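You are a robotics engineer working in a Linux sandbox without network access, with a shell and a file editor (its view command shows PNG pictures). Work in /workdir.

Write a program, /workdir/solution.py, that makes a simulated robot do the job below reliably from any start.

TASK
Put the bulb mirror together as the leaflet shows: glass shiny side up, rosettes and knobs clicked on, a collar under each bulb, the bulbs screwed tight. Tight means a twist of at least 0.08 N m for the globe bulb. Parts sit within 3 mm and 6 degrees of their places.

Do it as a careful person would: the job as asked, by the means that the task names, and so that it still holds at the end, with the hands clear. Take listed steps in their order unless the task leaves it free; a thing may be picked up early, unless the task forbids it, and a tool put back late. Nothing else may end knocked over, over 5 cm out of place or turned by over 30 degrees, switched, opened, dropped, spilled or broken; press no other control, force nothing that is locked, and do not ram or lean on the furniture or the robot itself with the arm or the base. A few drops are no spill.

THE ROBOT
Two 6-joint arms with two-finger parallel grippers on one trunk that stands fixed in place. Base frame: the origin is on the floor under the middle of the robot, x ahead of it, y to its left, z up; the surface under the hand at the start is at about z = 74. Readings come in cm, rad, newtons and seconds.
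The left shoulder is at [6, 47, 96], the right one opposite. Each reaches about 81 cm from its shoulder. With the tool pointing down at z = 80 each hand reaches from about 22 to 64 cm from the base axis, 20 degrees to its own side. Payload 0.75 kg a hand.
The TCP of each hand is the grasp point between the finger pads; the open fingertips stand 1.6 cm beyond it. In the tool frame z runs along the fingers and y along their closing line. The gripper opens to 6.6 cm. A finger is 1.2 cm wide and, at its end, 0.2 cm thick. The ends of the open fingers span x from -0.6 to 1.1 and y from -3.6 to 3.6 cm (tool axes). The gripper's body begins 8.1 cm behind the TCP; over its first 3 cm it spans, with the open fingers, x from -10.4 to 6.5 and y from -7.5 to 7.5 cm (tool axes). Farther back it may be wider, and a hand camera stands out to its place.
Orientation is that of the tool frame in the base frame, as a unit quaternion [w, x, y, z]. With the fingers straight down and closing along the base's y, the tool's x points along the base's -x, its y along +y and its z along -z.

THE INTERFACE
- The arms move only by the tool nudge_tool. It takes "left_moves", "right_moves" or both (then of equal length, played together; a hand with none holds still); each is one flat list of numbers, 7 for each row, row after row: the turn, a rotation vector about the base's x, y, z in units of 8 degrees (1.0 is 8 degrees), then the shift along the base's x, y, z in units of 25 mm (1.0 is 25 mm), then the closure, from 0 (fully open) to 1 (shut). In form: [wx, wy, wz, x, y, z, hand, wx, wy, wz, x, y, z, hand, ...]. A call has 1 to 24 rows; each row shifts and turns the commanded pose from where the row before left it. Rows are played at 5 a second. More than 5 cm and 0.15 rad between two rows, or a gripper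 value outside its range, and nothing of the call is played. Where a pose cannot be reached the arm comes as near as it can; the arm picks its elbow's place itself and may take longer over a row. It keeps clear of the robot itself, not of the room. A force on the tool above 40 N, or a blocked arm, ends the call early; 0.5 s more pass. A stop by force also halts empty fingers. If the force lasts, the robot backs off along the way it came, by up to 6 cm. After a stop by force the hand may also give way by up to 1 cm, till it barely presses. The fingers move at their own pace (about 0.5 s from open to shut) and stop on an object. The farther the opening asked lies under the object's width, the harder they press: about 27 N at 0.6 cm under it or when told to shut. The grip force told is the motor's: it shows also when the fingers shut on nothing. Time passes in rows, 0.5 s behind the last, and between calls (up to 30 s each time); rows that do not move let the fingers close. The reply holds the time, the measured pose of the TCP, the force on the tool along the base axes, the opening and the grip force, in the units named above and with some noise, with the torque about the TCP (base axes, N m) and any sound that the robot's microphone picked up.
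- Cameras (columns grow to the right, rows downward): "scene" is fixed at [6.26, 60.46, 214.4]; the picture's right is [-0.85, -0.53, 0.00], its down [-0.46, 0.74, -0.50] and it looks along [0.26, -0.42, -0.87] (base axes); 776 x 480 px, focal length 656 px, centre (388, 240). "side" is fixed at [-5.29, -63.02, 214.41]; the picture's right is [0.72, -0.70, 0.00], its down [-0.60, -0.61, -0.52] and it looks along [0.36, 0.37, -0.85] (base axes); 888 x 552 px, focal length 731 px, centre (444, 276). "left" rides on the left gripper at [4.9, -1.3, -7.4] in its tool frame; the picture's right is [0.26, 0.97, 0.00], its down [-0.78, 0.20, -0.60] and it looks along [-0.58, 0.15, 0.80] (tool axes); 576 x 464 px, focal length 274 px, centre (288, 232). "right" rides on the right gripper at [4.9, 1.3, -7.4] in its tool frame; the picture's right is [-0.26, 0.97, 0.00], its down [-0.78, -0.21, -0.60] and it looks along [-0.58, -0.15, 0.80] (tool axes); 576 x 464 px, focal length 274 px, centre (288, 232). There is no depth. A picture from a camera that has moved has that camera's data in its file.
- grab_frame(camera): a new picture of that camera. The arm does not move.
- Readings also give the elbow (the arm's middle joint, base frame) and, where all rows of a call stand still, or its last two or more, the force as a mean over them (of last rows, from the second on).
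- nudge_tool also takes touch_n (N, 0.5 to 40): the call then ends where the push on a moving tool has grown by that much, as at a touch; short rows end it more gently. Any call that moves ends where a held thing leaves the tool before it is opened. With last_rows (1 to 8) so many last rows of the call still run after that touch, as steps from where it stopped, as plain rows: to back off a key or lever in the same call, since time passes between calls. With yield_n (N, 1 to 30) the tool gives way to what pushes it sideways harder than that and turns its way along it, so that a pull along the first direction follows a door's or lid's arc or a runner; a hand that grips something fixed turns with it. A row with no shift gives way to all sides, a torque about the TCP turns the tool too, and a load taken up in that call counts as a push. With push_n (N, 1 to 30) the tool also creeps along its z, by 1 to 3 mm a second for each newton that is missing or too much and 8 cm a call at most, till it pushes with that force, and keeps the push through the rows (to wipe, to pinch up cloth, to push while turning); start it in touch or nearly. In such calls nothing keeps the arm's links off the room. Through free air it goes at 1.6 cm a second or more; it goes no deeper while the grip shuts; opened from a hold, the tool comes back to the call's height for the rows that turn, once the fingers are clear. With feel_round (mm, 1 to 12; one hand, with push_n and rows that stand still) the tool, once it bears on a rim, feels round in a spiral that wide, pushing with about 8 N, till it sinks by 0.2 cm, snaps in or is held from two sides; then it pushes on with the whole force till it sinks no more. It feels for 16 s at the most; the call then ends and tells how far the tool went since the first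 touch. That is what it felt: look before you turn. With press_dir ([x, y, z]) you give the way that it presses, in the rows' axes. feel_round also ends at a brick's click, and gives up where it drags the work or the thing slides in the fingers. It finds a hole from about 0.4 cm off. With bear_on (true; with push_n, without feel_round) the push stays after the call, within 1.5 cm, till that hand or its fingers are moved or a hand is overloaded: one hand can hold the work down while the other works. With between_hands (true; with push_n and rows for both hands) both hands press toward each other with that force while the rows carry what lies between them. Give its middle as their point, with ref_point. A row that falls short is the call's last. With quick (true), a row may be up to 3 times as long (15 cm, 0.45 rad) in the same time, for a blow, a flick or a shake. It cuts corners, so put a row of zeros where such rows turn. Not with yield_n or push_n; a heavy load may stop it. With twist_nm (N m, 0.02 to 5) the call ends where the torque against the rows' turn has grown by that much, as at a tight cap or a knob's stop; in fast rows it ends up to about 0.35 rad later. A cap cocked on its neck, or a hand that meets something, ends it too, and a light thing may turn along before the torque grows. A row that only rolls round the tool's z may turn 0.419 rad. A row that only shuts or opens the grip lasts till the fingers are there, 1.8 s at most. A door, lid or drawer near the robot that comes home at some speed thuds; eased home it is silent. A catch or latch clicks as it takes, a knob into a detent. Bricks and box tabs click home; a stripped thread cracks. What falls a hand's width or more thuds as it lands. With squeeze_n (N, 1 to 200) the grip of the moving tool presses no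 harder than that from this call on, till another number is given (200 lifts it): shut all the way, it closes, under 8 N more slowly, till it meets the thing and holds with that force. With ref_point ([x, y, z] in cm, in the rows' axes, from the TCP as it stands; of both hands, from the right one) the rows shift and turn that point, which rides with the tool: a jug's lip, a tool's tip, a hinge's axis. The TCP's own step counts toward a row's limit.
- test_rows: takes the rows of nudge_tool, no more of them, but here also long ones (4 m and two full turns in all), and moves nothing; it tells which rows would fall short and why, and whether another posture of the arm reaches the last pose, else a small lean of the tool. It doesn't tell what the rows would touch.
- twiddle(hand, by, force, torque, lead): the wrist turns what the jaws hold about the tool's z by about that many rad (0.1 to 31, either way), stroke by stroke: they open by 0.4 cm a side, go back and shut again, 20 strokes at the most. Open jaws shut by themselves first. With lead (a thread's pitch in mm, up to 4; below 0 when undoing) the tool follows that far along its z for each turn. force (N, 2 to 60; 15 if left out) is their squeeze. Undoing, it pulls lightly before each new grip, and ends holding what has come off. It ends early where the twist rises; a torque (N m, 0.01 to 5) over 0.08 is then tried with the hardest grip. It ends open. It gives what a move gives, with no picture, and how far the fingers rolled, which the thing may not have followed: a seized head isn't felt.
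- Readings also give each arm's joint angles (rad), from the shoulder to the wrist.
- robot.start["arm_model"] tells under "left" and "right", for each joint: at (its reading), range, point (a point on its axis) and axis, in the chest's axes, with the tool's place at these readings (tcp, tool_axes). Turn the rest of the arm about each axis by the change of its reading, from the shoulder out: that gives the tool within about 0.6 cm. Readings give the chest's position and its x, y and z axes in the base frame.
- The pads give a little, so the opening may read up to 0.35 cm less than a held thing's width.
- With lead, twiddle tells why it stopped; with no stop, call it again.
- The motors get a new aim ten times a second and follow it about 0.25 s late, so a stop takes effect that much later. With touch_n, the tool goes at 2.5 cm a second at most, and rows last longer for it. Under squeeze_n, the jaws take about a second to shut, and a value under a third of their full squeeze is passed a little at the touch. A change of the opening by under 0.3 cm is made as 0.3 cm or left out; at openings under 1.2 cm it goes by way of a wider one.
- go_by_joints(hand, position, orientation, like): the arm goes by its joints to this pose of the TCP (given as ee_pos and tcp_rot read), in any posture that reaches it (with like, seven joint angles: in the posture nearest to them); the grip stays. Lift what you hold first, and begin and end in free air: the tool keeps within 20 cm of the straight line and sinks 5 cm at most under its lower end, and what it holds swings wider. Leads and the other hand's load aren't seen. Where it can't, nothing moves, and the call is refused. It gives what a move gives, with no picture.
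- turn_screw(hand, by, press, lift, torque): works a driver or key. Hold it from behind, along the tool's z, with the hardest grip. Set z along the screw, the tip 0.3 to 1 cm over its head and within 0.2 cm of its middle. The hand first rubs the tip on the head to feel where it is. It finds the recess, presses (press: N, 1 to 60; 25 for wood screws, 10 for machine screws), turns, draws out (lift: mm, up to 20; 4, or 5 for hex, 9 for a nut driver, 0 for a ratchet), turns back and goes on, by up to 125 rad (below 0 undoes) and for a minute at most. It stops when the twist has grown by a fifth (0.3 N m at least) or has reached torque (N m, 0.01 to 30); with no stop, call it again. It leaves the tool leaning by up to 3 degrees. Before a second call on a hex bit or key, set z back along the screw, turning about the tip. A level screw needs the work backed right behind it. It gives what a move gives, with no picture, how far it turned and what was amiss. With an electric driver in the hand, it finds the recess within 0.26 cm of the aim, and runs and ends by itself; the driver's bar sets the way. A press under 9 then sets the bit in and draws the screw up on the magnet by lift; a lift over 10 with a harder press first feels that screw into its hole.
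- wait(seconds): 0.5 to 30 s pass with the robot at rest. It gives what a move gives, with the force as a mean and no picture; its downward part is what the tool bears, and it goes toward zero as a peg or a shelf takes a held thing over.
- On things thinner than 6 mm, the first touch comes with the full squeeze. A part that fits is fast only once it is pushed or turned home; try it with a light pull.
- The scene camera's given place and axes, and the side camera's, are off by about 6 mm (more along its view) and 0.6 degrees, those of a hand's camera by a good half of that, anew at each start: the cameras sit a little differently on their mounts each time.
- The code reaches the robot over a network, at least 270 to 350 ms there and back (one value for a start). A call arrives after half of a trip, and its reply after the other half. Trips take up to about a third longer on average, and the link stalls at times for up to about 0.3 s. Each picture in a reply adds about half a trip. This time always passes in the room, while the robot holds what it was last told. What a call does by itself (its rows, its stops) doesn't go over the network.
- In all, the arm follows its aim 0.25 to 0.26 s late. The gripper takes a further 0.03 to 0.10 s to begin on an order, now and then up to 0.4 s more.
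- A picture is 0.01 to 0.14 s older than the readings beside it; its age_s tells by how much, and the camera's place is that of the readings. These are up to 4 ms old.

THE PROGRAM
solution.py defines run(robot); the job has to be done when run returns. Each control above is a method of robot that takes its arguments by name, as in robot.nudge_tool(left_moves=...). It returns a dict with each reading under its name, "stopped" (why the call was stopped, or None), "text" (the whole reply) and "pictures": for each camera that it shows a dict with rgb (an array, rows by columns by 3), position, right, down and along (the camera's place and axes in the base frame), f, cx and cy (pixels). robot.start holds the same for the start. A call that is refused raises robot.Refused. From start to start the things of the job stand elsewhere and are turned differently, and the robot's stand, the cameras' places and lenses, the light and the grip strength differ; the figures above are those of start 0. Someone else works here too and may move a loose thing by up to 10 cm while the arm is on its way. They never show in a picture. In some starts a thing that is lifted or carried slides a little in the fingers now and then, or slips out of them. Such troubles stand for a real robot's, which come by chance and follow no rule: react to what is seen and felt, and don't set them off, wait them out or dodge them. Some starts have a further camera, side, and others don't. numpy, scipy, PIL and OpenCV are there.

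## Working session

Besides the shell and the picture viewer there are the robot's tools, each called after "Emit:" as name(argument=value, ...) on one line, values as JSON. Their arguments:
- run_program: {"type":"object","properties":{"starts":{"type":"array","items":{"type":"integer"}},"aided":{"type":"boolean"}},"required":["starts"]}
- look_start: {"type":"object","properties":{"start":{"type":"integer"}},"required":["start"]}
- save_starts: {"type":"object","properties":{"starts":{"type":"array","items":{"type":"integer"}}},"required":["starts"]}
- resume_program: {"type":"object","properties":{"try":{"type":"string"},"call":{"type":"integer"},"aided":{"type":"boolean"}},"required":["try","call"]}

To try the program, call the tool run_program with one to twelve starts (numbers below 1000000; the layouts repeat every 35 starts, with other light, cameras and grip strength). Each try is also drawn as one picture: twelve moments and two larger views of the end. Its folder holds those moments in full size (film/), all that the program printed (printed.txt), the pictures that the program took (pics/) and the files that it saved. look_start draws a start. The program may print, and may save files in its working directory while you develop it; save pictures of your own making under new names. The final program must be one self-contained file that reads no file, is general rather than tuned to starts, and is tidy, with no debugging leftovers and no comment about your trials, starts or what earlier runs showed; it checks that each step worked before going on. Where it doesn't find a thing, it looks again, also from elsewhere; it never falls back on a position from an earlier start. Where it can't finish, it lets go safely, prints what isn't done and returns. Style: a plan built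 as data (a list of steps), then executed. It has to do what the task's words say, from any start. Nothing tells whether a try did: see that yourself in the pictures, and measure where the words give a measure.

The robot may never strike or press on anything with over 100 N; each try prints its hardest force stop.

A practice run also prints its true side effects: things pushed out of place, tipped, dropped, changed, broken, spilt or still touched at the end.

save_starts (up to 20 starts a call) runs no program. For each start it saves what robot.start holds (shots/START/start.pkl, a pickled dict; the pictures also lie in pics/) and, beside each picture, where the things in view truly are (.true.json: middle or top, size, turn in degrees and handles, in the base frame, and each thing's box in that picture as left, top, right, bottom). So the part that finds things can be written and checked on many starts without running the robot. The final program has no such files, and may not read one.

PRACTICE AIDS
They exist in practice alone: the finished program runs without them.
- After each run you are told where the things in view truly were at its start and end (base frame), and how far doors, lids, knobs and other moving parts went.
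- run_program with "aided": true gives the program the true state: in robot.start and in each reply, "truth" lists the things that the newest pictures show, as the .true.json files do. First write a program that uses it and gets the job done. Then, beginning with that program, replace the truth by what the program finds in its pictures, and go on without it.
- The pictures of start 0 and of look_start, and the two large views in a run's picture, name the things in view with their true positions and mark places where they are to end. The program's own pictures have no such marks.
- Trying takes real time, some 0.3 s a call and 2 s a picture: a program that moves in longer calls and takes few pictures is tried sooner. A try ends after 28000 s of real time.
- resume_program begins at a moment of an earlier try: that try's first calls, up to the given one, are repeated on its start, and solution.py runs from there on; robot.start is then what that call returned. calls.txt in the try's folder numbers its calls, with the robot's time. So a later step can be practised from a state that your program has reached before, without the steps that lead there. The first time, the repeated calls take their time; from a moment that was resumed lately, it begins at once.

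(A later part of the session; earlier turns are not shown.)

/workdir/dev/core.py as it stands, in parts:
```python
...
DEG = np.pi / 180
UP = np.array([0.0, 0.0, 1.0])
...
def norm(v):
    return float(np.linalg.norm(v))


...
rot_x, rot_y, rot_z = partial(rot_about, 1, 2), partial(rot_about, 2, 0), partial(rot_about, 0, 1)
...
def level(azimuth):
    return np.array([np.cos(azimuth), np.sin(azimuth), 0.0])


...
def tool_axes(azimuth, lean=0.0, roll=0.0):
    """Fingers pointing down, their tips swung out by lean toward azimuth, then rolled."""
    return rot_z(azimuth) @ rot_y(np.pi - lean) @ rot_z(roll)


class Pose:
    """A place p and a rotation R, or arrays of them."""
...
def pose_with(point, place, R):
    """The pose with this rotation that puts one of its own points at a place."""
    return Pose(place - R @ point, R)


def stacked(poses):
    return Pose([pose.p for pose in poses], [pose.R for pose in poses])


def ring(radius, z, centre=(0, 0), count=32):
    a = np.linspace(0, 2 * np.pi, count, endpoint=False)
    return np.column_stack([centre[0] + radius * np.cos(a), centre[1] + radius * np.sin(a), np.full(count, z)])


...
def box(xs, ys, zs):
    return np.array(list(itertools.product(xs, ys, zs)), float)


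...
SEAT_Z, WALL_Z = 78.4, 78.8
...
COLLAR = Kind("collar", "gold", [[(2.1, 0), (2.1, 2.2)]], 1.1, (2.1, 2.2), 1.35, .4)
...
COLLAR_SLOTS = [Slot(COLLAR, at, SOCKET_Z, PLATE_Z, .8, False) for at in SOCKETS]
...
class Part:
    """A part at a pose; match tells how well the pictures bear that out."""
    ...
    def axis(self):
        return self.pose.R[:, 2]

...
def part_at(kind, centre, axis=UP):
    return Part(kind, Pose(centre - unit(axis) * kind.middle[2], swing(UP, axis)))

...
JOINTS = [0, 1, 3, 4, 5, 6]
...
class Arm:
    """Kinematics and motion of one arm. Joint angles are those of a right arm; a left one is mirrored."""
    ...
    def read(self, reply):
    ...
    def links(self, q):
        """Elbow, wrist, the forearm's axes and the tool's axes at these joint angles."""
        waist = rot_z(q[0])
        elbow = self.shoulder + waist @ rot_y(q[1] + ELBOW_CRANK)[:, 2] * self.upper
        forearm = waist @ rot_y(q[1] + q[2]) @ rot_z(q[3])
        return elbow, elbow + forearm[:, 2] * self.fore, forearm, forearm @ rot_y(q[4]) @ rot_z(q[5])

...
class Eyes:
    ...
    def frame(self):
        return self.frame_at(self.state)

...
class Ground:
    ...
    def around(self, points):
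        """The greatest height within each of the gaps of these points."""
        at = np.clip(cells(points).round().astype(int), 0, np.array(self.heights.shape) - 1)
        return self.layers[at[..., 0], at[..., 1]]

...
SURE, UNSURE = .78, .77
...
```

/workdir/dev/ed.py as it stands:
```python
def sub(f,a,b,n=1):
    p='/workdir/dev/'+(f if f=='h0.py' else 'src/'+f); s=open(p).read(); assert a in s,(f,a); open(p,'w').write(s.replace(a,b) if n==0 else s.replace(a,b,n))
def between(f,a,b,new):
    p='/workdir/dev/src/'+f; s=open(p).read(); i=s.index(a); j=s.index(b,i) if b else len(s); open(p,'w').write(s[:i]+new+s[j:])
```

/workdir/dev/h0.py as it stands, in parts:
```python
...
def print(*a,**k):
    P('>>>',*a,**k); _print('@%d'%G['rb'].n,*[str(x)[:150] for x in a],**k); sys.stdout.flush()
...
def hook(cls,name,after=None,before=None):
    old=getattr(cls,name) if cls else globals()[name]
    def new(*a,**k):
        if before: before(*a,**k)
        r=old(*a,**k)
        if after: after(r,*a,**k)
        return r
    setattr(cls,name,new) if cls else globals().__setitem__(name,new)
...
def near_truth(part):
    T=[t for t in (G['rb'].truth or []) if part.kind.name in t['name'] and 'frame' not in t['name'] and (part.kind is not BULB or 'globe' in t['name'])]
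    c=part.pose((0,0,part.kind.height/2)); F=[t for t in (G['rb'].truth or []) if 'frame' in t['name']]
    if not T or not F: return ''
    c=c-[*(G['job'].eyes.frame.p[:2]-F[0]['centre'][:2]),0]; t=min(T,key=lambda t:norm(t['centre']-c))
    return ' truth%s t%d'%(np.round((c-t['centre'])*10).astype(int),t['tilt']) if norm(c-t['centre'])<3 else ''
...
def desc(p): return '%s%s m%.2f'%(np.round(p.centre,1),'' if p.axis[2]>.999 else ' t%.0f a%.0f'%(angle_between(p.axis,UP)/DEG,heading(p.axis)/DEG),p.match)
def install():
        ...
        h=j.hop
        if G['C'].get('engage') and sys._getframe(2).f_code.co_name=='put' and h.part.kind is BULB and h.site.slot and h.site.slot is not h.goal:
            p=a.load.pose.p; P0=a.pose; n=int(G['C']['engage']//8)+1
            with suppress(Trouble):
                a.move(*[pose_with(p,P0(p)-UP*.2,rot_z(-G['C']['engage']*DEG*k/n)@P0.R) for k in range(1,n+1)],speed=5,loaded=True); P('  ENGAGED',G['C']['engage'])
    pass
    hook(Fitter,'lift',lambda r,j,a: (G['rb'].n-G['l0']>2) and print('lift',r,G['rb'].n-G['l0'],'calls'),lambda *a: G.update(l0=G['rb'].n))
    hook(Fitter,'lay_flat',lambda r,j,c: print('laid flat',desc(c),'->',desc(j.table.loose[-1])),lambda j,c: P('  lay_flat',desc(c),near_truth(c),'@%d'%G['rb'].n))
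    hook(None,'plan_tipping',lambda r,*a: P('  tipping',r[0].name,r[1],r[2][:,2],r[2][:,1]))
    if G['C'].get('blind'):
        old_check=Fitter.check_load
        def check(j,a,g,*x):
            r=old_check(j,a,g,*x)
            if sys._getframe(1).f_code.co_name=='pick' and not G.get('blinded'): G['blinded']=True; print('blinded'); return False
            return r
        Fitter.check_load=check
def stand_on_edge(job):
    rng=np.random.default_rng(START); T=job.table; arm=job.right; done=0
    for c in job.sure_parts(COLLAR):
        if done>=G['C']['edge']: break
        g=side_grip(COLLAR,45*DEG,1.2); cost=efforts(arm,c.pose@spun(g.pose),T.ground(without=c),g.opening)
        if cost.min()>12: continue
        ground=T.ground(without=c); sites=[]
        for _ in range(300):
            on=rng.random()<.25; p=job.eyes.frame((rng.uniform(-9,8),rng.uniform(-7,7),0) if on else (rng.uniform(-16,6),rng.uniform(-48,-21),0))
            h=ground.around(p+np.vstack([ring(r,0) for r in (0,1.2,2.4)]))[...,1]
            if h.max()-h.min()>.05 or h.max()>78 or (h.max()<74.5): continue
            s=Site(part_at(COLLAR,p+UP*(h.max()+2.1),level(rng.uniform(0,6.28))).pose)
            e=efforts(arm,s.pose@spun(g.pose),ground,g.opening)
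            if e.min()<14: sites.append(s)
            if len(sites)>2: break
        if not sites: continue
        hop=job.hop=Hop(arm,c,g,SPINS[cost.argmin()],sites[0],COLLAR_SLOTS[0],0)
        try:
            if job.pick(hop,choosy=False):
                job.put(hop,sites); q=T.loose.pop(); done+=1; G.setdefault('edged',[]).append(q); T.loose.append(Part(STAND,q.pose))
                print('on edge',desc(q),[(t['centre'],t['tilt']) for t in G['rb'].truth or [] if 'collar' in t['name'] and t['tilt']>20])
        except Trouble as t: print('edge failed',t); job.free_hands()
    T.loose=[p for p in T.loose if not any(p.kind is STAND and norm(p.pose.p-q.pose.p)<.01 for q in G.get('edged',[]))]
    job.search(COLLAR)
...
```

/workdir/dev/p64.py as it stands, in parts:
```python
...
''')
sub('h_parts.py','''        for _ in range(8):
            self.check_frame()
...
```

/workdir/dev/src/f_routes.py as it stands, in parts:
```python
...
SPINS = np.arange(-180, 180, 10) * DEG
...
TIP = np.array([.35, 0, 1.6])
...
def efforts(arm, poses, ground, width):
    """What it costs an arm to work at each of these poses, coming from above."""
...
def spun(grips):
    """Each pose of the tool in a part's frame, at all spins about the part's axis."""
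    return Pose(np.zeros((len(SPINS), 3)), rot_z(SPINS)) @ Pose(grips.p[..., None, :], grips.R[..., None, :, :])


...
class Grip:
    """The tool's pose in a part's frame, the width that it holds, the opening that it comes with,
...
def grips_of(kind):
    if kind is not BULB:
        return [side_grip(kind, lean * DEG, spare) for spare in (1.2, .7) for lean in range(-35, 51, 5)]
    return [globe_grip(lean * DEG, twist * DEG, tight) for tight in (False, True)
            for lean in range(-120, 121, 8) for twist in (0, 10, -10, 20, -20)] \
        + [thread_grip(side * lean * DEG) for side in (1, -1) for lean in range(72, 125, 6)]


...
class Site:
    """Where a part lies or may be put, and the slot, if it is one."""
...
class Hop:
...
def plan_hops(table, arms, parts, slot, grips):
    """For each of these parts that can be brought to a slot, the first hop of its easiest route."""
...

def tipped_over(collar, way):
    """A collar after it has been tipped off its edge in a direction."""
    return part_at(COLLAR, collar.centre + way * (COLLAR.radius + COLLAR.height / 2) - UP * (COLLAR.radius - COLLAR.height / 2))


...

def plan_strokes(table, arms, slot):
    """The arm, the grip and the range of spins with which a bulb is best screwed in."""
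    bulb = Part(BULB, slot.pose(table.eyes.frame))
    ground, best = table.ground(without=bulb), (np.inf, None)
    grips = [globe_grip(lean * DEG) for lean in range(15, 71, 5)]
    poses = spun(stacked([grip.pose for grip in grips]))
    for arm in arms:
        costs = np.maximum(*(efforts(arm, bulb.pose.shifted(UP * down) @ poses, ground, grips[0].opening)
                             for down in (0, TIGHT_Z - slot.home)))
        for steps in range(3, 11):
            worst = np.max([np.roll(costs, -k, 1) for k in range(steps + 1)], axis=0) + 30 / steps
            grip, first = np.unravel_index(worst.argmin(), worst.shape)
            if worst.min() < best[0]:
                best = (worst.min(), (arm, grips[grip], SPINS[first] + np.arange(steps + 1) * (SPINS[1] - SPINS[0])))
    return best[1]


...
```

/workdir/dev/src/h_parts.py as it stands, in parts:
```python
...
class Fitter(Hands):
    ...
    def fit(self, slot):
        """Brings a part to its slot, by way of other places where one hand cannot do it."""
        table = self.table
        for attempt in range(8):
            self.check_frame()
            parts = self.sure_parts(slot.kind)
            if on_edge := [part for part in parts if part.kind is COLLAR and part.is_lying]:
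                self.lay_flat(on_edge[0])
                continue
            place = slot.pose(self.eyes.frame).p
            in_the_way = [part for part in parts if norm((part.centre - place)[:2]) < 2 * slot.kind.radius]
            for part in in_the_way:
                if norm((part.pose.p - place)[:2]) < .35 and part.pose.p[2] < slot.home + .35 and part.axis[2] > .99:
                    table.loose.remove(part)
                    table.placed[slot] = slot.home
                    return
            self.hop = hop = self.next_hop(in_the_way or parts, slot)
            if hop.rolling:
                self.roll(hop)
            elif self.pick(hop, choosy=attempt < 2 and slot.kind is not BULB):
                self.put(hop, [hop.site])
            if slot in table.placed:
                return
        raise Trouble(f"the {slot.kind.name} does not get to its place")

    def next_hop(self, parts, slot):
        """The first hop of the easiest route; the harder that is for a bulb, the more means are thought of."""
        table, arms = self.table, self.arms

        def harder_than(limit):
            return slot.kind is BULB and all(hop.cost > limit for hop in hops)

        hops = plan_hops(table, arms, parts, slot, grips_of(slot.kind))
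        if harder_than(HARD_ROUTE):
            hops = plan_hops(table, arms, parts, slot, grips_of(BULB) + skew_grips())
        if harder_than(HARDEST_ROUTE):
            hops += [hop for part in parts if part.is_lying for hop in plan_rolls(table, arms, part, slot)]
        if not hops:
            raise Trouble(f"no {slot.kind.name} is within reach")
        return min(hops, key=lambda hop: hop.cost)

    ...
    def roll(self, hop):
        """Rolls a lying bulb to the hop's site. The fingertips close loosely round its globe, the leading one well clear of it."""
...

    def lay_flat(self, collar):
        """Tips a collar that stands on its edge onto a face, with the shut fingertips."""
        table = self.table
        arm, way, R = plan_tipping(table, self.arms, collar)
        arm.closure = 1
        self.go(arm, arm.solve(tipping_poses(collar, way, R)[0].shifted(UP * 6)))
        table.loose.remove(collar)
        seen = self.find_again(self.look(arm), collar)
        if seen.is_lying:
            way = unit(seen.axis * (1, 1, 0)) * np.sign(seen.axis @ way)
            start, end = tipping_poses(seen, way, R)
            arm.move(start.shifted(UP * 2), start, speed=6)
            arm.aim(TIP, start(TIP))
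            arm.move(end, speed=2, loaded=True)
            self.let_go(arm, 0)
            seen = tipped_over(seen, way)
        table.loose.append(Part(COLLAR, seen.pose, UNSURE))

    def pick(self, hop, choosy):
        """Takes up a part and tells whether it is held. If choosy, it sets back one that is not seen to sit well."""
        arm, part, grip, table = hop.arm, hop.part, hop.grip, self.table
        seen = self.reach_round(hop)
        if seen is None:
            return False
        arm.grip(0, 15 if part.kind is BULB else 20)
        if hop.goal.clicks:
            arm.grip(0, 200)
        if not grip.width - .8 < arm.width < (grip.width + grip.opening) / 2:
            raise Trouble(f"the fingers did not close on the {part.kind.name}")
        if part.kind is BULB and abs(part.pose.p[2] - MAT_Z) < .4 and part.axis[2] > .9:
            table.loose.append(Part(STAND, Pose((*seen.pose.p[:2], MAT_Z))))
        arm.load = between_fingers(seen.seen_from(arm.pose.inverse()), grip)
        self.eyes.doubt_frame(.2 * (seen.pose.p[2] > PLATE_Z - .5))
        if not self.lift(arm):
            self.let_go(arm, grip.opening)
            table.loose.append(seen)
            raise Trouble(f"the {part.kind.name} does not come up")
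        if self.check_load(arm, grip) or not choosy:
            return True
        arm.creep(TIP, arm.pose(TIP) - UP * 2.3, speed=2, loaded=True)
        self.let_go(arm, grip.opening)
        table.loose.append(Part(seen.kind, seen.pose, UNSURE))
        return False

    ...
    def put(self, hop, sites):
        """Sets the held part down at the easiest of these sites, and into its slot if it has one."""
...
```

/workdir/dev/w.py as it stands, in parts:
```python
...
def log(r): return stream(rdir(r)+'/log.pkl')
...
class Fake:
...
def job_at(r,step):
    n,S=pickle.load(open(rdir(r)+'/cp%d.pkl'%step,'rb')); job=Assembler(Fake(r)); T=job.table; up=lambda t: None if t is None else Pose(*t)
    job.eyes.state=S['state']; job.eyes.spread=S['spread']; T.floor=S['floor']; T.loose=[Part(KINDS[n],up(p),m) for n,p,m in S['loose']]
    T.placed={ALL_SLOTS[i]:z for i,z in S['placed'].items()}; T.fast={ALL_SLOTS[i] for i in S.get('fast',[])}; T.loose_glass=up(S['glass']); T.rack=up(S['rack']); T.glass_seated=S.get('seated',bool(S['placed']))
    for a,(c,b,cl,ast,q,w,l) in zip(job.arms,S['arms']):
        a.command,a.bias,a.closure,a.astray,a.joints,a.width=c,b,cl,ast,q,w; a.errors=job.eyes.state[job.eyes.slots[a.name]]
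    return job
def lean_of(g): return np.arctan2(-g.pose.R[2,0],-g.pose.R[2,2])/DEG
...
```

```bash
cd /workdir/dev; cat q71.txt | awk '{print}' | grep -c . ; grep "L0\|err" q71.txt; cat > p65.py <<'E'
from ed import *
import re
s=open('src/f_routes.py').read()
a,b=s.index('def tipped_over('),s.index('def plan_strokes(')
s=s[:a]+'''def plan_righting(table, arms, collar, slot):
    """The hop that takes a collar off its edge and leaves it at a free place nearby, so far turned over that it drops flat."""
    ground = table.ground(without=collar)
    spots = collar.centre + box(*[np.arange(-9, 9.1, 1.5)] * 2, (0,))
    heights = ground.around(spots[:, None] + np.vstack([ring(radius, 0) for radius in (0, 1.3, 2.6)]))[..., 1]
    spots[:, 2] = heights.max(1) + COLLAR.radius
    remoteness = np.linalg.norm(spots - collar.centre, axis=1) + .6 * np.linalg.norm((spots - table.eyes.frame.p)[:, :2], axis=1)
    nearest = np.argsort(remoteness + 50 * np.ptp(heights, axis=1) + 100 * (heights.max(1) > WALL_Z + .3))[:9:4]
    sites = [Site(part_at(COLLAR, spot, face * (UP + .7 * level(azimuth))).pose)
             for spot in spots[nearest] for face in (1, -1) for azimuth in SPINS[::3]]
    hops = []
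    for arm, side, lean in itertools.product(arms, (1, -1), range(50, 131, 10)):
        pose = pose_with(TIP - (0, 0, .8), COLLAR.middle, tool_axes(0, side * lean * DEG))
        grip = Grip(pose, 2 * COLLAR.radius, 2 * COLLAR.radius + 1.2, 0, np.inf)
        taking, leaving = (efforts(arm, poses, ground, grip.opening) + 20 * poses.R[..., 2, 1] ** 2 + 4 * poses.R[..., 2, 2] + 4
                           for poses in (collar.pose @ spun(pose), stacked([site.pose @ spun(pose) for site in sites])))
        hops.append(Hop(arm, collar, grip, SPINS[taking.argmin()], sites[leaving.min(1).argmin()], slot,
                        taking.min() + leaving.min()))
    return [hop for hop in hops if np.isfinite(hop.cost)]


'''+s[b:]
s=s.replace('"""The hop that takes a collar off its edge and leaves it at a free place nearby, so far turned over that it drops flat."""','"""Hops that take a collar off its edge and leave it at a free place nearby, so far turned over that it drops flat."""')
open('src/f_routes.py','w').write(s)
s=open('src/h_parts.py').read()
a,b=s.index('    def lay_flat('),s.index('    def pick(')
s=s[:a]+'''    def lay_flat(self, hop):
        """Takes up a collar that stands on its edge and lays it on a face."""
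        if self.pick(hop, choosy=False):
            self.put(hop, [hop.site])
            left = self.table.loose.pop()
            flat = part_at(COLLAR, left.centre - left.axis * np.sign(left.axis[2]) * 1.2)
            self.table.loose.append(Part(COLLAR, flat.pose, UNSURE))

'''+s[b:]
open('src/h_parts.py','w').write(s)
sub('h_parts.py','''            if on_edge := [part for part in parts if part.kind is COLLAR and part.is_lying]:
                self.lay_flat(on_edge[0])
                continue
''','')
sub('h_parts.py','''                self.roll(hop)
''','''                self.roll(hop)
            elif slot.kind is COLLAR and hop.part.is_lying:
                self.lay_flat(hop)
''')
sub('h_parts.py','''        hops = plan_hops(table, arms, parts, slot, grips_of(slot.kind))
''','''        on_edge = [part for part in parts if part.kind is COLLAR and part.is_lying]
        hops = [hop for collar in on_edge for hop in plan_righting(table, arms, collar, slot)] \\
            or plan_hops(table, arms, [part for part in parts if part not in on_edge], slot, grips_of(slot.kind))
''')
sub('h_parts.py','''"""The first hop of the easiest route; the harder that is for a bulb, the more means are thought of."""''','''"""The first hop of the easiest route; a collar on its edge comes first, as it could roll away.

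        The harder the route is for a bulb, the more means are thought of.
        """''')
E
PYTHONPATH=. python3 p65.py
python3 - <<'E'
import re
s=open('/workdir/dev/h0.py').read()
L=[l for l in s.split('\n') if "hook(None,'plan_tipping'" not in l]
s='\n'.join(L)
s=re.sub(r"    hook\(Fitter,'lay_flat'.*","    hook(Fitter,'lay_flat',lambda r,j,h: print('laid flat',desc(h.part),'->',desc(j.table.loose[-1]),near_truth(j.table.loose[-1])))",s)
s=s.replace("rng.uniform(-16,6),rng.uniform(-48,-21)","rng.uniform(-9,8),rng.uniform(-42,-21)").replace("on=rng.random()<.25","on=rng.random()<.06")
open('/workdir/dev/h0.py','w').write(s)
E
echo '{"*": {"tries": 2, "skip": [4,5,6,7,8,9,10,11,12,13], "last": 14, "edge": 2}}' > cfg.json; python3 build.py h0
cat > q72.py <<'E'
from w import *
import time
for r,n in (('060_start928',147),('060_start939',249),('060_start913',254),('060_start921',166)):
    job=job_at(r,14); 
    for c in [p for p in job.table.loose if p.kind is COLLAR and p.is_lying]:
        t=time.process_time(); H=plan_righting(job.table,job.arms,c,COLLAR_SLOTS[0]); h=min(H,key=lambda h:h.cost)
        P=c.pose@Pose(R=rot_z(h.spin))@h.grip.pose
        print(r,c.centre,len(H),h.arm.name,'lean',round(lean_of(h.grip)),'z',P.R[:,2],'y',P.R[:,1],'site',Part(COLLAR,h.site.pose).centre,h.site.pose.R[:,2],round(h.cost,1),'%.1fs'%(time.process_time()-t))
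E
python3 q72.py
```

```text
45
060_start928 [ 39.49 -24.41  76.58] 16 right lean 120 z [ 0.36 -0.31 -0.88] y [ 0.64  0.77 -0.01] site [ 36.49 -21.41  76.9 ] [-0.    0.57 -0.82] 1.4 1.2s
060_start928 [40.27 10.88 79.16] 24 left lean 120 z [ 0.41  0.26 -0.87] y [-0.45  0.89  0.06] site [41.77 15.38 79.32] [ 0.57  0.   -0.82] 1.3 1.3s
060_start939 [ 46.3  -29.46  76.71] 17 right lean 70 z [-0.14 -0.32 -0.94] y [-0.81  0.58 -0.08] site [ 46.3  -24.96  76.9 ] [ 0.29 -0.5   0.82] 1.6 1.1s
060_start939 [50.91  4.74 79.13] 18 left lean 60 z [ 0.1  -0.52 -0.85] y [-0.99 -0.07 -0.07] site [52.41  4.74 79.32] [ 0.5  -0.29  0.82] 1.5 1.0s
060_start913 [50.7   4.48 79.16] 21 left lean 60 z [ 0.5   0.15 -0.85] y [ 0.42 -0.9   0.09] site [50.7   4.48 79.32] [ 0.5  -0.29  0.82] 1.6 1.1s
060_start913 [ 41.11 -18.51  76.77] 16 right lean 120 z [ 0.48 -0.15 -0.86] y [0.4  0.91 0.07] site [ 39.61 -21.51  76.9 ] [ 0.5  -0.29 -0.82] 1.6 1.2s
060_start921 [46.1   0.72 79.2 ] 24 left lean -70 z [ 0.37 -0.1  -0.92] y [0.32 0.95 0.02] site [46.1   3.72 79.32] [0.57 0.   0.82] 1.4 1.2s
060_start921 [51.31 -1.95 79.17] 12 right lean 60 z [-0.    0.52 -0.85] y [ 1.  0. -0.] site [51.31 -1.95 79.32] [0.57 0.   0.82] 1.7 1.0s
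```

Emit:
run_program(starts=[910,913,917,921,923,928,934,939], aided=true)

```text
start 910: the program ran to its end; ended at 481 s after 230 calls; force stops 0; side effects: none; picture: runs/061_start910/film.png
truly, at the start (base frame, cm): bulb mirror frame middle [45.3, -5.1, 76.8], turned -90.0 degrees; square looking glass middle [51.3, 26.0, 76.8], turned -91.0 degrees; bulb collar middle [37.4, -28.8, 75.9], turned -65.0 degrees; bulb collar middle [40.8, -37.5, 75.9], turned -90.0 degrees; bulb collar middle [42.6, -44.1, 75.9], turned -21.0 degrees; bulb collar middle [28.5, -28.8, 75.6], turned 130.0 degrees; bulb collar middle [29.6, -37.5, 75.9], turned 6.0 degrees; bulb collar middle [32.3, -45.0, 75.9], turned 160.0 degrees; globe bulb middle [52.6, -30.1, 76.5], turned -165.0 degrees; globe bulb middle [64.8, -34.4, 75.7], turned -179.0 degrees; globe bulb middle [62.7, -48.1, 76.0], turned 160.0 degrees; globe bulb middle [46.4, -27.2, 76.2], turned -97.0 degrees; globe bulb middle [49.8, -37.5, 78.6], turned -90.0 degrees; globe bulb middle [49.8, -44.1, 78.6], turned -90.0 degrees; corner rosette middle [35.3, 35.7, 75.5], turned -165.0 degrees; corner rosette middle [33.7, 28.3, 75.5], turned -169.0 degrees
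truly, at the end (base frame, cm): bulb mirror frame middle [45.3, -5.1, 76.8], turned -90.0 degrees; square looking glass middle [51.3, 26.0, 76.8], turned -91.0 degrees; bulb collar middle [37.4, -28.8, 75.9], turned -65.0 degrees; bulb collar middle [40.8, -37.5, 75.9], turned -90.0 degrees; bulb collar middle [56.3, 9.6, 78.3], turned 128.0 degrees; bulb collar middle [28.5, -28.8, 75.6], turned 130.0 degrees; bulb collar middle [29.6, -37.5, 75.9], turned 6.0 degrees; bulb collar middle [35.6, -42.7, 75.9], turned 175.0 degrees; globe bulb middle [52.6, -30.1, 76.5], turned -165.0 degrees; globe bulb middle [64.8, -34.4, 75.7], turned -179.0 degrees; globe bulb middle [62.7, -48.1, 76.0], turned 160.0 degrees; globe bulb middle [46.4, -27.2, 76.2], turned -97.0 degrees; globe bulb middle [49.8, -37.5, 78.6], turned -90.0 degrees; globe bulb middle [49.8, -44.1, 78.6], turned -90.0 degrees; corner rosette middle [35.3, 35.7, 75.5], turned -165.0 degrees; corner rosette middle [33.7, 28.3, 75.5], turned -169.0 degrees
@109 on edge [ 37.4 -45.1  76.7] t90 a-119 m0.77 [([37.0, -45.0, 76.8], 90)]
@126 on edge [42.7 -0.7 79.1] t90 a153 m0.77 [([42.7, -0.5, 79.2], 90), ([36.7, -44.9, 76.8], 90)]
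@172 laid flat [42.8 -0.5 79.2] t93 a153 m0.86 -> [43.2  0.2 78.2] m0.77  truth[ 2  4 -1] t0
@193 laid flat [ 37.  -45.   76.6] t89 a-114 m0.93 -> [ 35.8 -42.6  75.8] m0.77  truth[ 2  1 -1] t0
@230 left [] cpu 51

start 913: the program ran to its end; ended at 680 s after 323 calls; force stops 0; side effects: none; picture: runs/061_start913/film.png
truly, at the start (base frame, cm): bulb mirror frame middle [47.6, 8.6, 76.8], turned -91.0 degrees; square looking glass middle [56.9, 41.7, 76.8], turned -90.0 degrees; bulb collar middle [45.8, -15.9, 75.9], turned -90.0 degrees; bulb collar middle [45.8, -22.5, 75.9], turned -90.0 degrees; bulb collar middle [45.8, -29.1, 75.9], turned -90.0 degrees; bulb collar middle [35.2, -14.0, 75.9], turned 41.0 degrees; bulb collar middle [38.8, -22.5, 75.9], turned -90.0 degrees; bulb collar middle [33.7, -32.0, 75.6], turned 130.0 degrees; globe bulb middle [61.8, -15.9, 78.6], turned -90.0 degrees; globe bulb middle [72.1, -12.9, 75.7], turned -22.0 degrees; globe bulb middle [66.4, -34.9, 75.7], turned -61.0 degrees; globe bulb middle [54.8, -15.9, 78.6], turned -90.0 degrees; globe bulb middle [51.2, -21.0, 76.5], turned 116.0 degrees; globe bulb middle [44.2, -34.4, 75.7], turned 122.0 degrees; corner rosette middle [43.8, 49.7, 75.5], turned -90.0 degrees; corner rosette middle [43.8, 44.4, 75.5], turned -90.0 degrees
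truly, at the end (base frame, cm): bulb mirror frame middle [47.6, 8.6, 76.8], turned -91.0 degrees; square looking glass middle [56.9, 41.7, 76.8], turned -90.0 degrees; bulb collar middle [45.8, -15.9, 75.9], turned -90.0 degrees; bulb collar middle [45.8, -22.5, 75.9], turned -90.0 degrees; bulb collar middle [45.8, -28.4, 75.9], turned -172.0 degrees; bulb collar middle [58.9, 23.3, 78.3], turned 49.0 degrees; bulb collar middle [39.9, -22.1, 75.9], turned 12.0 degrees; bulb collar middle [33.7, -32.0, 75.6], turned 130.0 degrees; globe bulb middle [61.8, -15.9, 78.6], turned -90.0 degrees; globe bulb middle [72.1, -12.9, 75.7], turned -22.0 degrees; globe bulb middle [66.4, -34.9, 75.7], turned -61.0 degrees; globe bulb middle [54.8, -15.9, 78.6], turned -90.0 degrees; globe bulb middle [51.2, -21.0, 76.5], turned 116.0 degrees; globe bulb middle [44.2, -34.4, 75.7], turned 122.0 degrees; corner rosette middle [43.8, 49.7, 75.5], turned -90.0 degrees; corner rosette middle [43.8, 44.4, 75.5], turned -90.0 degrees
@210 on edge [ 42.1 -26.9  76.8] t90 a-72 m0.77 [([41.6, -26.7, 76.8], 90)]
@228 on edge [ 40.4 -23.   76.9] t90 a146 m0.77 [([41.6, -26.7, 76.8], 90), ([40.2, -22.3, 76.8], 90)]
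@263 laid flat [ 42.1 -26.9  76.8] t91 a-72 m0.91 -> [ 46.2 -29.   75.8] m0.77  truth[-3 -4 -1] t0
@286 laid flat [ 40.7 -22.5  76.7] t91 a147 m0.89 -> [ 40.  -22.4  75.8] m0.77  truth[-6  0 -1] t180
@323 left [] cpu 77

start 917: the program ran to its end; ended at 416 s after 205 calls; force stops 0; side effects: none; picture: runs/061_start917/film.png
truly, at the start (base frame, cm): bulb mirror frame middle [47.6, 14.0, 76.8], turned -93.0 degrees; square looking glass middle [50.5, 46.3, 76.8], turned -90.0 degrees; bulb collar middle [40.5, -9.5, 75.9], turned 93.0 degrees; bulb collar middle [38.6, -17.5, 75.9], turned -87.0 degrees; bulb collar middle [39.0, -24.1, 75.9], turned -87.0 degrees; bulb collar middle [30.0, -10.0, 75.9], turned 35.0 degrees; bulb collar middle [31.7, -18.0, 75.9], turned -87.0 degrees; bulb collar middle [32.1, -24.5, 75.9], turned -87.0 degrees; globe bulb middle [54.2, -10.0, 78.6], turned -87.0 degrees; globe bulb middle [63.3, -12.5, 75.7], turned -142.0 degrees; globe bulb middle [60.6, -31.5, 75.7], turned 58.0 degrees; globe bulb middle [47.2, -10.4, 78.6], turned -87.0 degrees; globe bulb middle [47.6, -17.0, 78.6], turned -87.0 degrees; globe bulb middle [48.0, -23.6, 78.6], turned -87.0 degrees; corner rosette middle [34.4, 55.1, 75.5], turned -157.0 degrees; corner rosette middle [33.5, 48.6, 75.5], turned 81.0 degrees
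truly, at the end (base frame, cm): bulb mirror frame middle [47.6, 14.0, 76.8], turned -93.0 degrees; square looking glass middle [50.5, 46.3, 76.8], turned -90.0 degrees; bulb collar middle [40.5, -9.5, 75.9], turned 93.0 degrees; bulb collar middle [37.1, -15.1, 75.9], turned -5.0 degrees; bulb collar middle [39.2, -20.3, 75.9], turned 128.0 degrees; bulb collar middle [59.4, 28.1, 78.3], turned 58.0 degrees; bulb collar middle [31.7, -18.0, 75.9], turned -87.0 degrees; bulb collar middle [32.1, -24.5, 75.9], turned -87.0 degrees; globe bulb middle [54.2, -10.0, 78.6], turned -87.0 degrees; globe bulb middle [63.3, -12.5, 75.7], turned -142.0 degrees; globe bulb middle [60.6, -31.5, 75.7], turned 58.0 degrees; globe bulb middle [47.2, -10.4, 78.6], turned -87.0 degrees; globe bulb middle [47.6, -17.0, 78.6], turned -87.0 degrees; globe bulb middle [48.0, -23.6, 78.6], turned -87.0 degrees; corner rosette middle [34.4, 55.1, 75.5], turned -157.0 degrees; corner rosette middle [33.5, 48.6, 75.5], turned 81.0 degrees
@101 on edge [ 38.  -25.2  76.8] t90 a-88 m0.77 [([37.8, -24.9, 76.8], 90)]
@117 on edge [ 38.9 -18.6  76.8] t90 a-95 m0.77 [([38.9, -18.4, 76.8], 90), ([37.8, -24.9, 76.8], 90)]
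@150 laid flat [ 39.2 -18.6  76.7] t90 a85 m0.96 -> [ 36.9 -15.4  75.9] m0.77  truth[-4  0  0] t180
@172 laid flat [ 38.1 -25.2  76.7] t90 a-88 m0.97 -> [ 39.  -20.3  75.8] m0.77  truth[-4  3 -1] t0
@205 left [] cpu 43

start 921: the program ran to its end; ended at 505 s after 234 calls; force stops 0; side effects: none; picture: runs/061_start921/film.png
truly, at the start (base frame, cm): bulb mirror frame middle [55.0, 4.3, 76.8], turned -90.0 degrees; square looking glass middle [60.5, 36.3, 76.8], turned -90.0 degrees; bulb collar middle [48.7, -22.4, 75.9], turned 91.0 degrees; bulb collar middle [50.0, -28.1, 75.9], turned -88.0 degrees; bulb collar middle [50.3, -34.7, 75.9], turned -88.0 degrees; bulb collar middle [42.8, -21.8, 75.9], turned -88.0 degrees; bulb collar middle [43.0, -28.4, 75.9], turned -88.0 degrees; bulb collar middle [41.8, -34.4, 75.9], turned 6.0 degrees; globe bulb middle [64.3, -31.5, 77.1], turned 129.0 degrees; globe bulb middle [73.5, -20.9, 75.7], turned 162.0 degrees; globe bulb middle [77.2, -31.8, 75.7], turned -44.0 degrees; globe bulb middle [58.8, -21.2, 78.6], turned -88.0 degrees; globe bulb middle [59.0, -27.8, 78.6], turned -88.0 degrees; globe bulb middle [59.3, -34.4, 78.6], turned -88.0 degrees; corner rosette middle [46.1, 44.8, 75.5], turned -9.0 degrees; corner rosette middle [47.4, 38.9, 75.5], turned -90.0 degrees
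truly, at the end (base frame, cm): bulb mirror frame middle [53.5, 3.3, 76.8], turned -95.0 degrees; square looking glass middle [60.5, 36.3, 76.8], turned -90.0 degrees; bulb collar middle [51.6, -21.5, 75.9], turned 92.0 degrees; bulb collar middle [50.0, -28.1, 75.9], turned -88.0 degrees; bulb collar middle [50.3, -34.7, 75.9], turned -88.0 degrees; bulb collar middle [36.2, -33.6, 75.1], turned -52.0 degrees; bulb collar middle [43.0, -28.4, 75.9], turned -88.0 degrees; bulb collar middle [65.8, 17.1, 78.3], turned -130.0 degrees; globe bulb middle [64.3, -31.5, 77.1], turned 129.0 degrees; globe bulb middle [73.5, -20.9, 75.7], turned 162.0 degrees; globe bulb middle [77.2, -31.8, 75.7], turned -44.0 degrees; globe bulb middle [58.8, -21.2, 78.6], turned -88.0 degrees; globe bulb middle [59.0, -27.8, 78.6], turned -88.0 degrees; globe bulb middle [59.3, -34.4, 78.6], turned -88.0 degrees; corner rosette middle [46.1, 44.8, 75.5], turned -9.0 degrees; corner rosette middle [47.4, 38.9, 75.5], turned -90.0 degrees
@111 on edge [44.9  0.2 79.3] t90 a157 m0.77 [([44.5, 0.4, 79.2], 90)]
@128 on edge [ 42.3 -34.1  76.8] t90 a-61 m0.77 [([41.8, -34.2, 76.8], 90), ([44.5, 0.4, 79.2], 90)]
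@173 laid flat [ 42.  -34.4  76.6] t92 a-62 m0.96 -> [ 36.5 -33.9  75. ] m0.77  truth[ 1 -1 -1] t180
@195 laid flat [44.6  0.2 79.2] t91 a158 m0.90 -> [45.5  3.2 78.3] m0.77  truth[-1 -1  0] t0
@234 left [] cpu 51

start 923: the program ran to its end; ended at 474 s after 217 calls; force stops 0; side effects: none; picture: runs/061_start923/film.png
truly, at the start (base frame, cm): bulb mirror frame middle [45.0, -5.7, 76.8], turned -90.0 degrees; square looking glass middle [53.8, 27.0, 76.8], turned -91.0 degrees; bulb collar middle [41.5, -28.1, 75.9], turned 113.0 degrees; bulb collar middle [40.8, -37.5, 75.9], turned -90.0 degrees; bulb collar middle [39.4, -43.9, 75.9], turned 134.0 degrees; bulb collar middle [33.8, -30.9, 75.9], turned -90.0 degrees; bulb collar middle [33.8, -37.5, 75.9], turned -90.0 degrees; bulb collar middle [30.9, -48.3, 75.7], turned -41.0 degrees; globe bulb middle [56.8, -30.9, 78.6], turned -90.0 degrees; globe bulb middle [68.1, -48.5, 75.7], turned -28.0 degrees; globe bulb middle [71.3, -44.6, 75.7], turned 142.0 degrees; globe bulb middle [49.8, -30.9, 78.6], turned -90.0 degrees; globe bulb middle [49.8, -37.5, 78.6], turned -90.0 degrees; globe bulb middle [49.8, -44.1, 78.6], turned -90.0 degrees; corner rosette middle [40.9, 35.2, 75.5], turned -91.0 degrees; corner rosette middle [40.8, 29.9, 75.5], turned -91.0 degrees
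truly, at the end (base frame, cm): bulb mirror frame middle [45.0, -5.7, 76.8], turned -90.0 degrees; square looking glass middle [53.8, 27.0, 76.8], turned -91.0 degrees; bulb collar middle [41.5, -28.1, 75.9], turned 113.0 degrees; bulb collar middle [56.0, 9.0, 78.3], turned -168.0 degrees; bulb collar middle [39.4, -43.9, 75.9], turned 134.0 degrees; bulb collar middle [33.8, -30.9, 75.9], turned -90.0 degrees; bulb collar middle [33.8, -37.5, 75.9], turned -90.0 degrees; bulb collar middle [42.7, -9.2, 78.3], turned 61.0 degrees; globe bulb middle [56.8, -30.9, 78.6], turned -90.0 degrees; globe bulb middle [68.1, -48.5, 75.7], turned -28.0 degrees; globe bulb middle [71.3, -44.6, 75.7], turned 142.0 degrees; globe bulb middle [49.8, -30.9, 78.6], turned -90.0 degrees; globe bulb middle [49.8, -37.5, 78.6], turned -90.0 degrees; globe bulb middle [49.8, -44.1, 78.6], turned -90.0 degrees; corner rosette middle [40.9, 35.2, 75.5], turned -91.0 degrees; corner rosette middle [40.8, 29.9, 75.5], turned -91.0 degrees
@102 on edge [ 44.9 -11.   79.3] t90 a-162 m0.77 [([44.6, -10.8, 79.2], 90)]
@120 on edge [40.4 -8.3 79.3] t90 a152 m0.77 [([40.4, -8.0, 79.2], 90), ([44.6, -10.8, 79.2], 90)]
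@163 laid flat [40.5 -8.1 79.2] t93 a153 m0.89 -> [41.4 -3.8 78.4] m0.77  truth[ 3 -1  1] t180
@185 laid flat [ 44.7 -10.8  79.2] t90 a18 m0.87 -> [42.7 -9.  78.2] m0.77  truth[-1  2 -1] t0
@217 left [] cpu 50

start 928: the program ran to its end; ended at 413 s after 203 calls; force stops 0; side effects: none; picture: runs/061_start928/film.png
truly, at the start (base frame, cm): bulb mirror frame middle [41.0, 15.4, 76.8], turned -89.0 degrees; square looking glass middle [50.1, 46.6, 76.8], turned -88.0 degrees; bulb collar middle [38.9, -7.7, 75.9], turned 70.0 degrees; bulb collar middle [40.4, -16.5, 75.9], turned -88.0 degrees; bulb collar middle [40.6, -23.1, 75.9], turned -88.0 degrees; bulb collar middle [28.9, -7.1, 75.7], turned -72.0 degrees; bulb collar middle [33.4, -16.7, 75.9], turned -88.0 degrees; bulb collar middle [31.9, -27.8, 75.7], turned 29.0 degrees; globe bulb middle [69.8, -14.1, 75.7], turned -20.0 degrees; globe bulb middle [56.4, -16.1, 78.6], turned -88.0 degrees; globe bulb middle [65.3, -26.1, 75.7], turned -149.0 degrees; globe bulb middle [49.2, -9.7, 78.6], turned -88.0 degrees; globe bulb middle [49.4, -16.3, 78.6], turned -88.0 degrees; globe bulb middle [49.5, -22.9, 78.6], turned -88.0 degrees; corner rosette middle [36.7, 54.1, 75.5], turned -88.0 degrees; corner rosette middle [36.9, 48.8, 75.5], turned -88.0 degrees
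truly, at the end (base frame, cm): bulb mirror frame middle [41.0, 15.4, 76.8], turned -89.0 degrees; square looking glass middle [50.1, 46.6, 76.8], turned -88.0 degrees; bulb collar middle [38.9, -7.7, 75.9], turned 70.0 degrees; bulb collar middle [40.4, -16.5, 75.9], turned -88.0 degrees; bulb collar middle [42.5, -22.4, 75.9], turned 172.0 degrees; bulb collar middle [51.8, 30.4, 78.3], turned -29.0 degrees; bulb collar middle [33.4, -16.7, 75.9], turned -88.0 degrees; bulb collar middle [33.8, -22.8, 75.9], turned -142.0 degrees; globe bulb middle [69.8, -14.1, 75.7], turned -20.0 degrees; globe bulb middle [56.4, -16.1, 78.6], turned -88.0 degrees; globe bulb middle [65.3, -26.1, 75.7], turned -149.0 degrees; globe bulb middle [49.2, -9.7, 78.6], turned -88.0 degrees; globe bulb middle [49.4, -16.3, 78.6], turned -88.0 degrees; globe bulb middle [49.5, -22.9, 78.6], turned -88.0 degrees; corner rosette middle [36.7, 54.1, 75.5], turned -88.0 degrees; corner rosette middle [36.9, 48.8, 75.5], turned -88.0 degrees
@97 on edge [ 35.  -22.9  76.8] t90 a-50 m0.77 [([34.5, -22.9, 76.8], 90)]
@114 on edge [ 40.8 -22.7  76.9] t90 a-90 m0.77 [([39.7, -22.6, 76.8], 90), ([34.5, -22.9, 76.8], 90)]
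@148 laid flat [ 35.1 -23.   76.7] t90 a-51 m0.91 -> [ 34.4 -22.7  75.8] m0.77  truth[ 0  2 -1] t180
@168 laid flat [ 40.3 -22.7  76.8] t91 a90 m0.86 -> [ 42.6 -22.4  75.8] m0.77  truth[-5  1 -1] t0
@203 left [] cpu 42

start 934: the program ran to its end; ended at 671 s after 303 calls; force stops 0; side effects: none; picture: runs/061_start934/film.png
truly, at the start (base frame, cm): bulb mirror frame middle [43.5, 4.8, 76.8], turned -88.0 degrees; square looking glass middle [50.5, 36.3, 76.8], turned -90.0 degrees; bulb collar middle [43.6, -19.6, 75.9], turned 111.0 degrees; bulb collar middle [40.8, -27.5, 75.9], turned -90.0 degrees; bulb collar middle [40.8, -34.1, 75.9], turned -90.0 degrees; bulb collar middle [37.6, -19.4, 75.9], turned 93.0 degrees; bulb collar middle [33.8, -27.5, 75.9], turned -90.0 degrees; bulb collar middle [28.6, -33.9, 75.7], turned -153.0 degrees; globe bulb middle [69.7, -26.9, 75.7], turned -26.0 degrees; globe bulb middle [58.1, -15.4, 75.7], turned 91.0 degrees; globe bulb middle [63.4, -27.1, 75.7], turned -1.0 degrees; globe bulb middle [49.8, -20.9, 78.6], turned -90.0 degrees; globe bulb middle [44.8, -28.4, 76.5], turned 162.0 degrees; globe bulb middle [51.9, -43.1, 75.7], turned -98.0 degrees; corner rosette middle [29.9, 38.4, 75.5], turned -153.0 degrees; corner rosette middle [38.9, 45.6, 75.5], turned 114.0 degrees
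truly, at the end (base frame, cm): bulb mirror frame middle [43.5, 4.8, 76.8], turned -88.0 degrees; square looking glass middle [50.5, 36.3, 76.8], turned -90.0 degrees; bulb collar middle [54.1, 19.9, 78.3], turned 66.0 degrees; bulb collar middle [40.8, -27.5, 75.9], turned -90.0 degrees; bulb collar middle [37.1, -32.6, 75.9], turned -86.0 degrees; bulb collar middle [37.6, -19.4, 75.9], turned 93.0 degrees; bulb collar middle [33.8, -27.5, 75.9], turned -90.0 degrees; bulb collar middle [28.6, -33.9, 75.7], turned -153.0 degrees; globe bulb middle [69.7, -26.9, 75.7], turned -26.0 degrees; globe bulb middle [58.1, -15.4, 75.7], turned 91.0 degrees; globe bulb middle [63.4, -27.1, 75.7], turned -1.0 degrees; globe bulb middle [49.8, -20.9, 78.6], turned -90.0 degrees; globe bulb middle [44.8, -28.4, 76.5], turned 162.0 degrees; globe bulb middle [51.9, -43.1, 75.7], turned -98.0 degrees; corner rosette middle [29.9, 38.4, 75.5], turned -153.0 degrees; corner rosette middle [38.9, 45.6, 75.5], turned 114.0 degrees
@187 on edge [37.6  2.6 79.3] t91 a-162 m0.77 [([37.6, 2.5, 79.2], 90)]
@204 on edge [ 36.8 -31.9  76.8] t90 a154 m0.77 [([37.6, 2.5, 79.2], 90), ([36.8, -32.1, 76.8], 90)]
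@249 laid flat [37.8  2.1 79.2] t92 a18 m0.97 -> [40.4  3.9 78.3] m0.77  truth[-3  2  0] t0
@271 laid flat [ 36.8 -32.4  76.7] t90 a-26 m0.94 -> [ 36.9 -33.   75.9] m0.77  truth[-5  0  0] t0
@303 left [] cpu 77

start 939: the program ran to its end; ended at 692 s after 322 calls; force stops 0; side effects: none; picture: runs/061_start939/film.png
truly, at the start (base frame, cm): bulb mirror frame middle [54.9, 9.9, 76.8], turned -86.0 degrees; square looking glass middle [60.8, 41.7, 76.8], turned -91.0 degrees; bulb collar middle [52.4, -14.8, 75.9], turned 130.0 degrees; bulb collar middle [50.8, -22.5, 75.9], turned -90.0 degrees; bulb collar middle [52.7, -33.5, 75.6], turned 134.0 degrees; bulb collar middle [45.8, -13.9, 75.9], turned -99.0 degrees; bulb collar middle [41.6, -20.7, 75.9], turned -161.0 degrees; bulb collar middle [39.9, -30.1, 75.9], turned 41.0 degrees; globe bulb middle [66.8, -15.9, 78.6], turned -90.0 degrees; globe bulb middle [68.9, -35.2, 75.7], turned 4.0 degrees; globe bulb middle [77.1, -29.9, 75.7], turned -73.0 degrees; globe bulb middle [59.8, -15.9, 78.6], turned -90.0 degrees; globe bulb middle [59.8, -22.5, 78.6], turned -90.0 degrees; globe bulb middle [59.8, -29.1, 78.6], turned -90.0 degrees; corner rosette middle [47.8, 49.8, 75.5], turned -91.0 degrees; corner rosette middle [47.7, 44.5, 75.5], turned -91.0 degrees
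truly, at the end (base frame, cm): bulb mirror frame middle [51.8, 7.7, 76.8], turned -96.0 degrees; square looking glass middle [60.8, 41.7, 76.8], turned -91.0 degrees; bulb collar middle [54.4, -26.2, 75.9], turned 113.0 degrees; bulb collar middle [50.8, -22.5, 75.9], turned -90.0 degrees; bulb collar middle [49.4, -37.7, 75.1], turned -84.0 degrees; bulb collar middle [45.8, -13.9, 75.9], turned -99.0 degrees; bulb collar middle [64.3, 21.2, 78.3], turned -121.0 degrees; bulb collar middle [39.9, -30.1, 75.9], turned 41.0 degrees; globe bulb middle [66.8, -15.9, 78.6], turned -90.0 degrees; globe bulb middle [68.9, -35.2, 75.7], turned 4.0 degrees; globe bulb middle [77.1, -29.9, 75.7], turned -73.0 degrees; globe bulb middle [59.8, -15.9, 78.6], turned -90.0 degrees; globe bulb middle [59.8, -22.5, 78.6], turned -90.0 degrees; globe bulb middle [59.8, -29.1, 78.6], turned -90.0 degrees; corner rosette middle [47.8, 49.8, 75.5], turned -91.0 degrees; corner rosette middle [47.7, 44.5, 75.5], turned -91.0 degrees
@200 on edge [ 51.2 -27.2  76.9] t90 a-105 m0.77 [([51.7, -27.8, 76.8], 90)]
@217 on edge [ 46.9 -27.   76.9] t90 a-131 m0.77 [([51.8, -27.9, 76.8], 90), ([47.3, -27.8, 76.9], 90)]
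@252 laid flat [ 47.3 -27.2  76.8] t90 a-132 m0.92 -> [ 49.  -36.8  75.2] m0.77  truth[-1  2  1] t0
@274 laid flat [ 51.9 -27.2  76.7] t90 a77 m0.86 -> [ 54.1 -25.6  75.9] m0.77  truth[ 1 -1  0] t0
@322 left [] cpu 71
```

```bash
cd /workdir/dev; cat > q73.py <<'E'
from w import *
import glob
def wr(arm):
    e,w,f,R=arm.links(arm.joints); d=w-arm.shoulder; return np.hypot(*d[:2]),d[2],e[2]
r='060_start923'; arm=Arm(Fake(r),'right')
for n,c,k,rep in log(r):
    if 108<=n<=123 and 'right_moves' in k:
        arm.read(rep); print(n,arm.joints,np.round(wr(arm),1),arm.reading.p,arm.reading.R[:,2],'body' in rep['text'])
low=[];bad=[]
for d in sorted(glob.glob('/workdir/runs/04[36]_start*')+glob.glob('/workdir/runs/061_start*')):
    r=d.split('/')[-1]; A={n:Arm(Fake(r),n) for n in('left','right')}; m=(99,)
    for n,c,k,rep in log(r):
        for name,arm in A.items():
            if name+'_moves' in k:
                q=np.array(rep[name+'_joint angles'])[JOINTS]*arm.mirror; arm.joints=q; x=wr(arm)
                if 'body' in rep['text']: bad.append((r,n,name,np.round(x,1),q))
                if x[1]<12: m=min(m,(round(x[0],1),round(x[1],1),n,name))
    low.append((m,r))
print(sorted(low)[:8]); print(len(bad),bad[:5])
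E
timeout 100 python3 q73.py
```

```text
108 [ 0.75  0.33  2.52 -1.23  0.89  0.03] [ 24.   -2.3 122.4] [ 32.47 -42.26  80.14] [ 0.45 -0.58 -0.68] False
109 [ 0.73  0.31  2.58 -1.29  0.87 -0.7 ] [ 22.5  -2.3 122.7] [ 31.87 -43.39  80.12] [ 0.46 -0.57 -0.68] False
111 [ 0.73  0.35  2.57 -1.33  0.86 -0.67] [ 22.5  -3.2 122. ] [ 31.96 -43.33  79.24] [ 0.46 -0.57 -0.68] True
112 [ 0.74  0.36  2.57 -1.33  0.86 -0.67] [ 22.5  -3.3 122. ] [ 31.95 -43.32  79.15] [ 0.46 -0.57 -0.68] True
113 [ 0.74  0.36  2.57 -1.33  0.86 -0.67] [ 22.5  -3.4 122. ] [ 31.96 -43.31  79.14] [ 0.46 -0.57 -0.68] False
114 [ 0.74  0.36  2.57 -1.33  0.86 -0.67] [ 22.6  -3.5 121.9] [ 31.97 -43.24  79.03] [ 0.46 -0.57 -0.68] False
115 [ 0.74  0.36  2.57 -1.33  0.86 -0.67] [ 22.6  -3.4 121.9] [ 31.97 -43.23  79.03] [ 0.46 -0.57 -0.68] True
116 [ 0.74  0.36  2.57 -1.33  0.86 -0.66] [ 22.5  -3.4 121.9] [ 31.97 -43.25  79.08] [ 0.46 -0.57 -0.68] False
117 [ 0.74  0.36  2.57 -1.33  0.86 -0.65] [ 22.5  -3.4 122. ] [ 31.93 -43.3   79.11] [ 0.46 -0.57 -0.68] False
118 [ 0.74  0.34  2.57 -1.31  0.86 -0.67] [ 22.5  -3.  122.2] [ 31.9  -43.36  79.46] [ 0.46 -0.57 -0.68] True
119 [ 0.74  0.35  2.57 -1.33  0.86 -0.67] [ 22.5  -3.2 122.1] [ 32.01 -43.32  79.34] [ 0.47 -0.57 -0.67] False
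120 [ 0.74  0.35  2.57 -1.33  0.86 -0.67] [ 22.4  -3.2 122.1] [ 32.03 -43.3   79.34] [ 0.47 -0.57 -0.67] False
121 [ 0.74  0.35  2.57 -1.33  0.86 -0.67] [ 22.4  -3.2 122.1] [ 32.03 -43.3   79.33] [ 0.47 -0.57 -0.67] True
122 [ 0.74  0.36  2.57 -1.33  0.86 -0.67] [ 22.5  -3.4 121.9] [ 31.96 -43.23  79.09] [ 0.46 -0.57 -0.68] False
[((np.float64(17.1), np.float64(-7.1), 77, 'left'), '043_start107'), ((np.float64(17.6), np.float64(-4.1), 77, 'left'), '046_start702'), ((np.float64(20.1), np.float64(-4.1), 77, 'left'), '043_start128'), ((np.float64(20.2), np.float64(-4.5), 78, 'left'), '043_start112'), ((np.float64(21.8), np.float64(3.0), 380, 'right'), '043_start106'), ((np.float64(23.2), np.float64(11.7), 43, 'left'), '061_start928'), ((np.float64(24.8), np.float64(2.2), 255, 'right'), '061_start934'), ((np.float64(25.0), np.float64(-4.3), 77, 'left'), '043_start109')]
0 []
```

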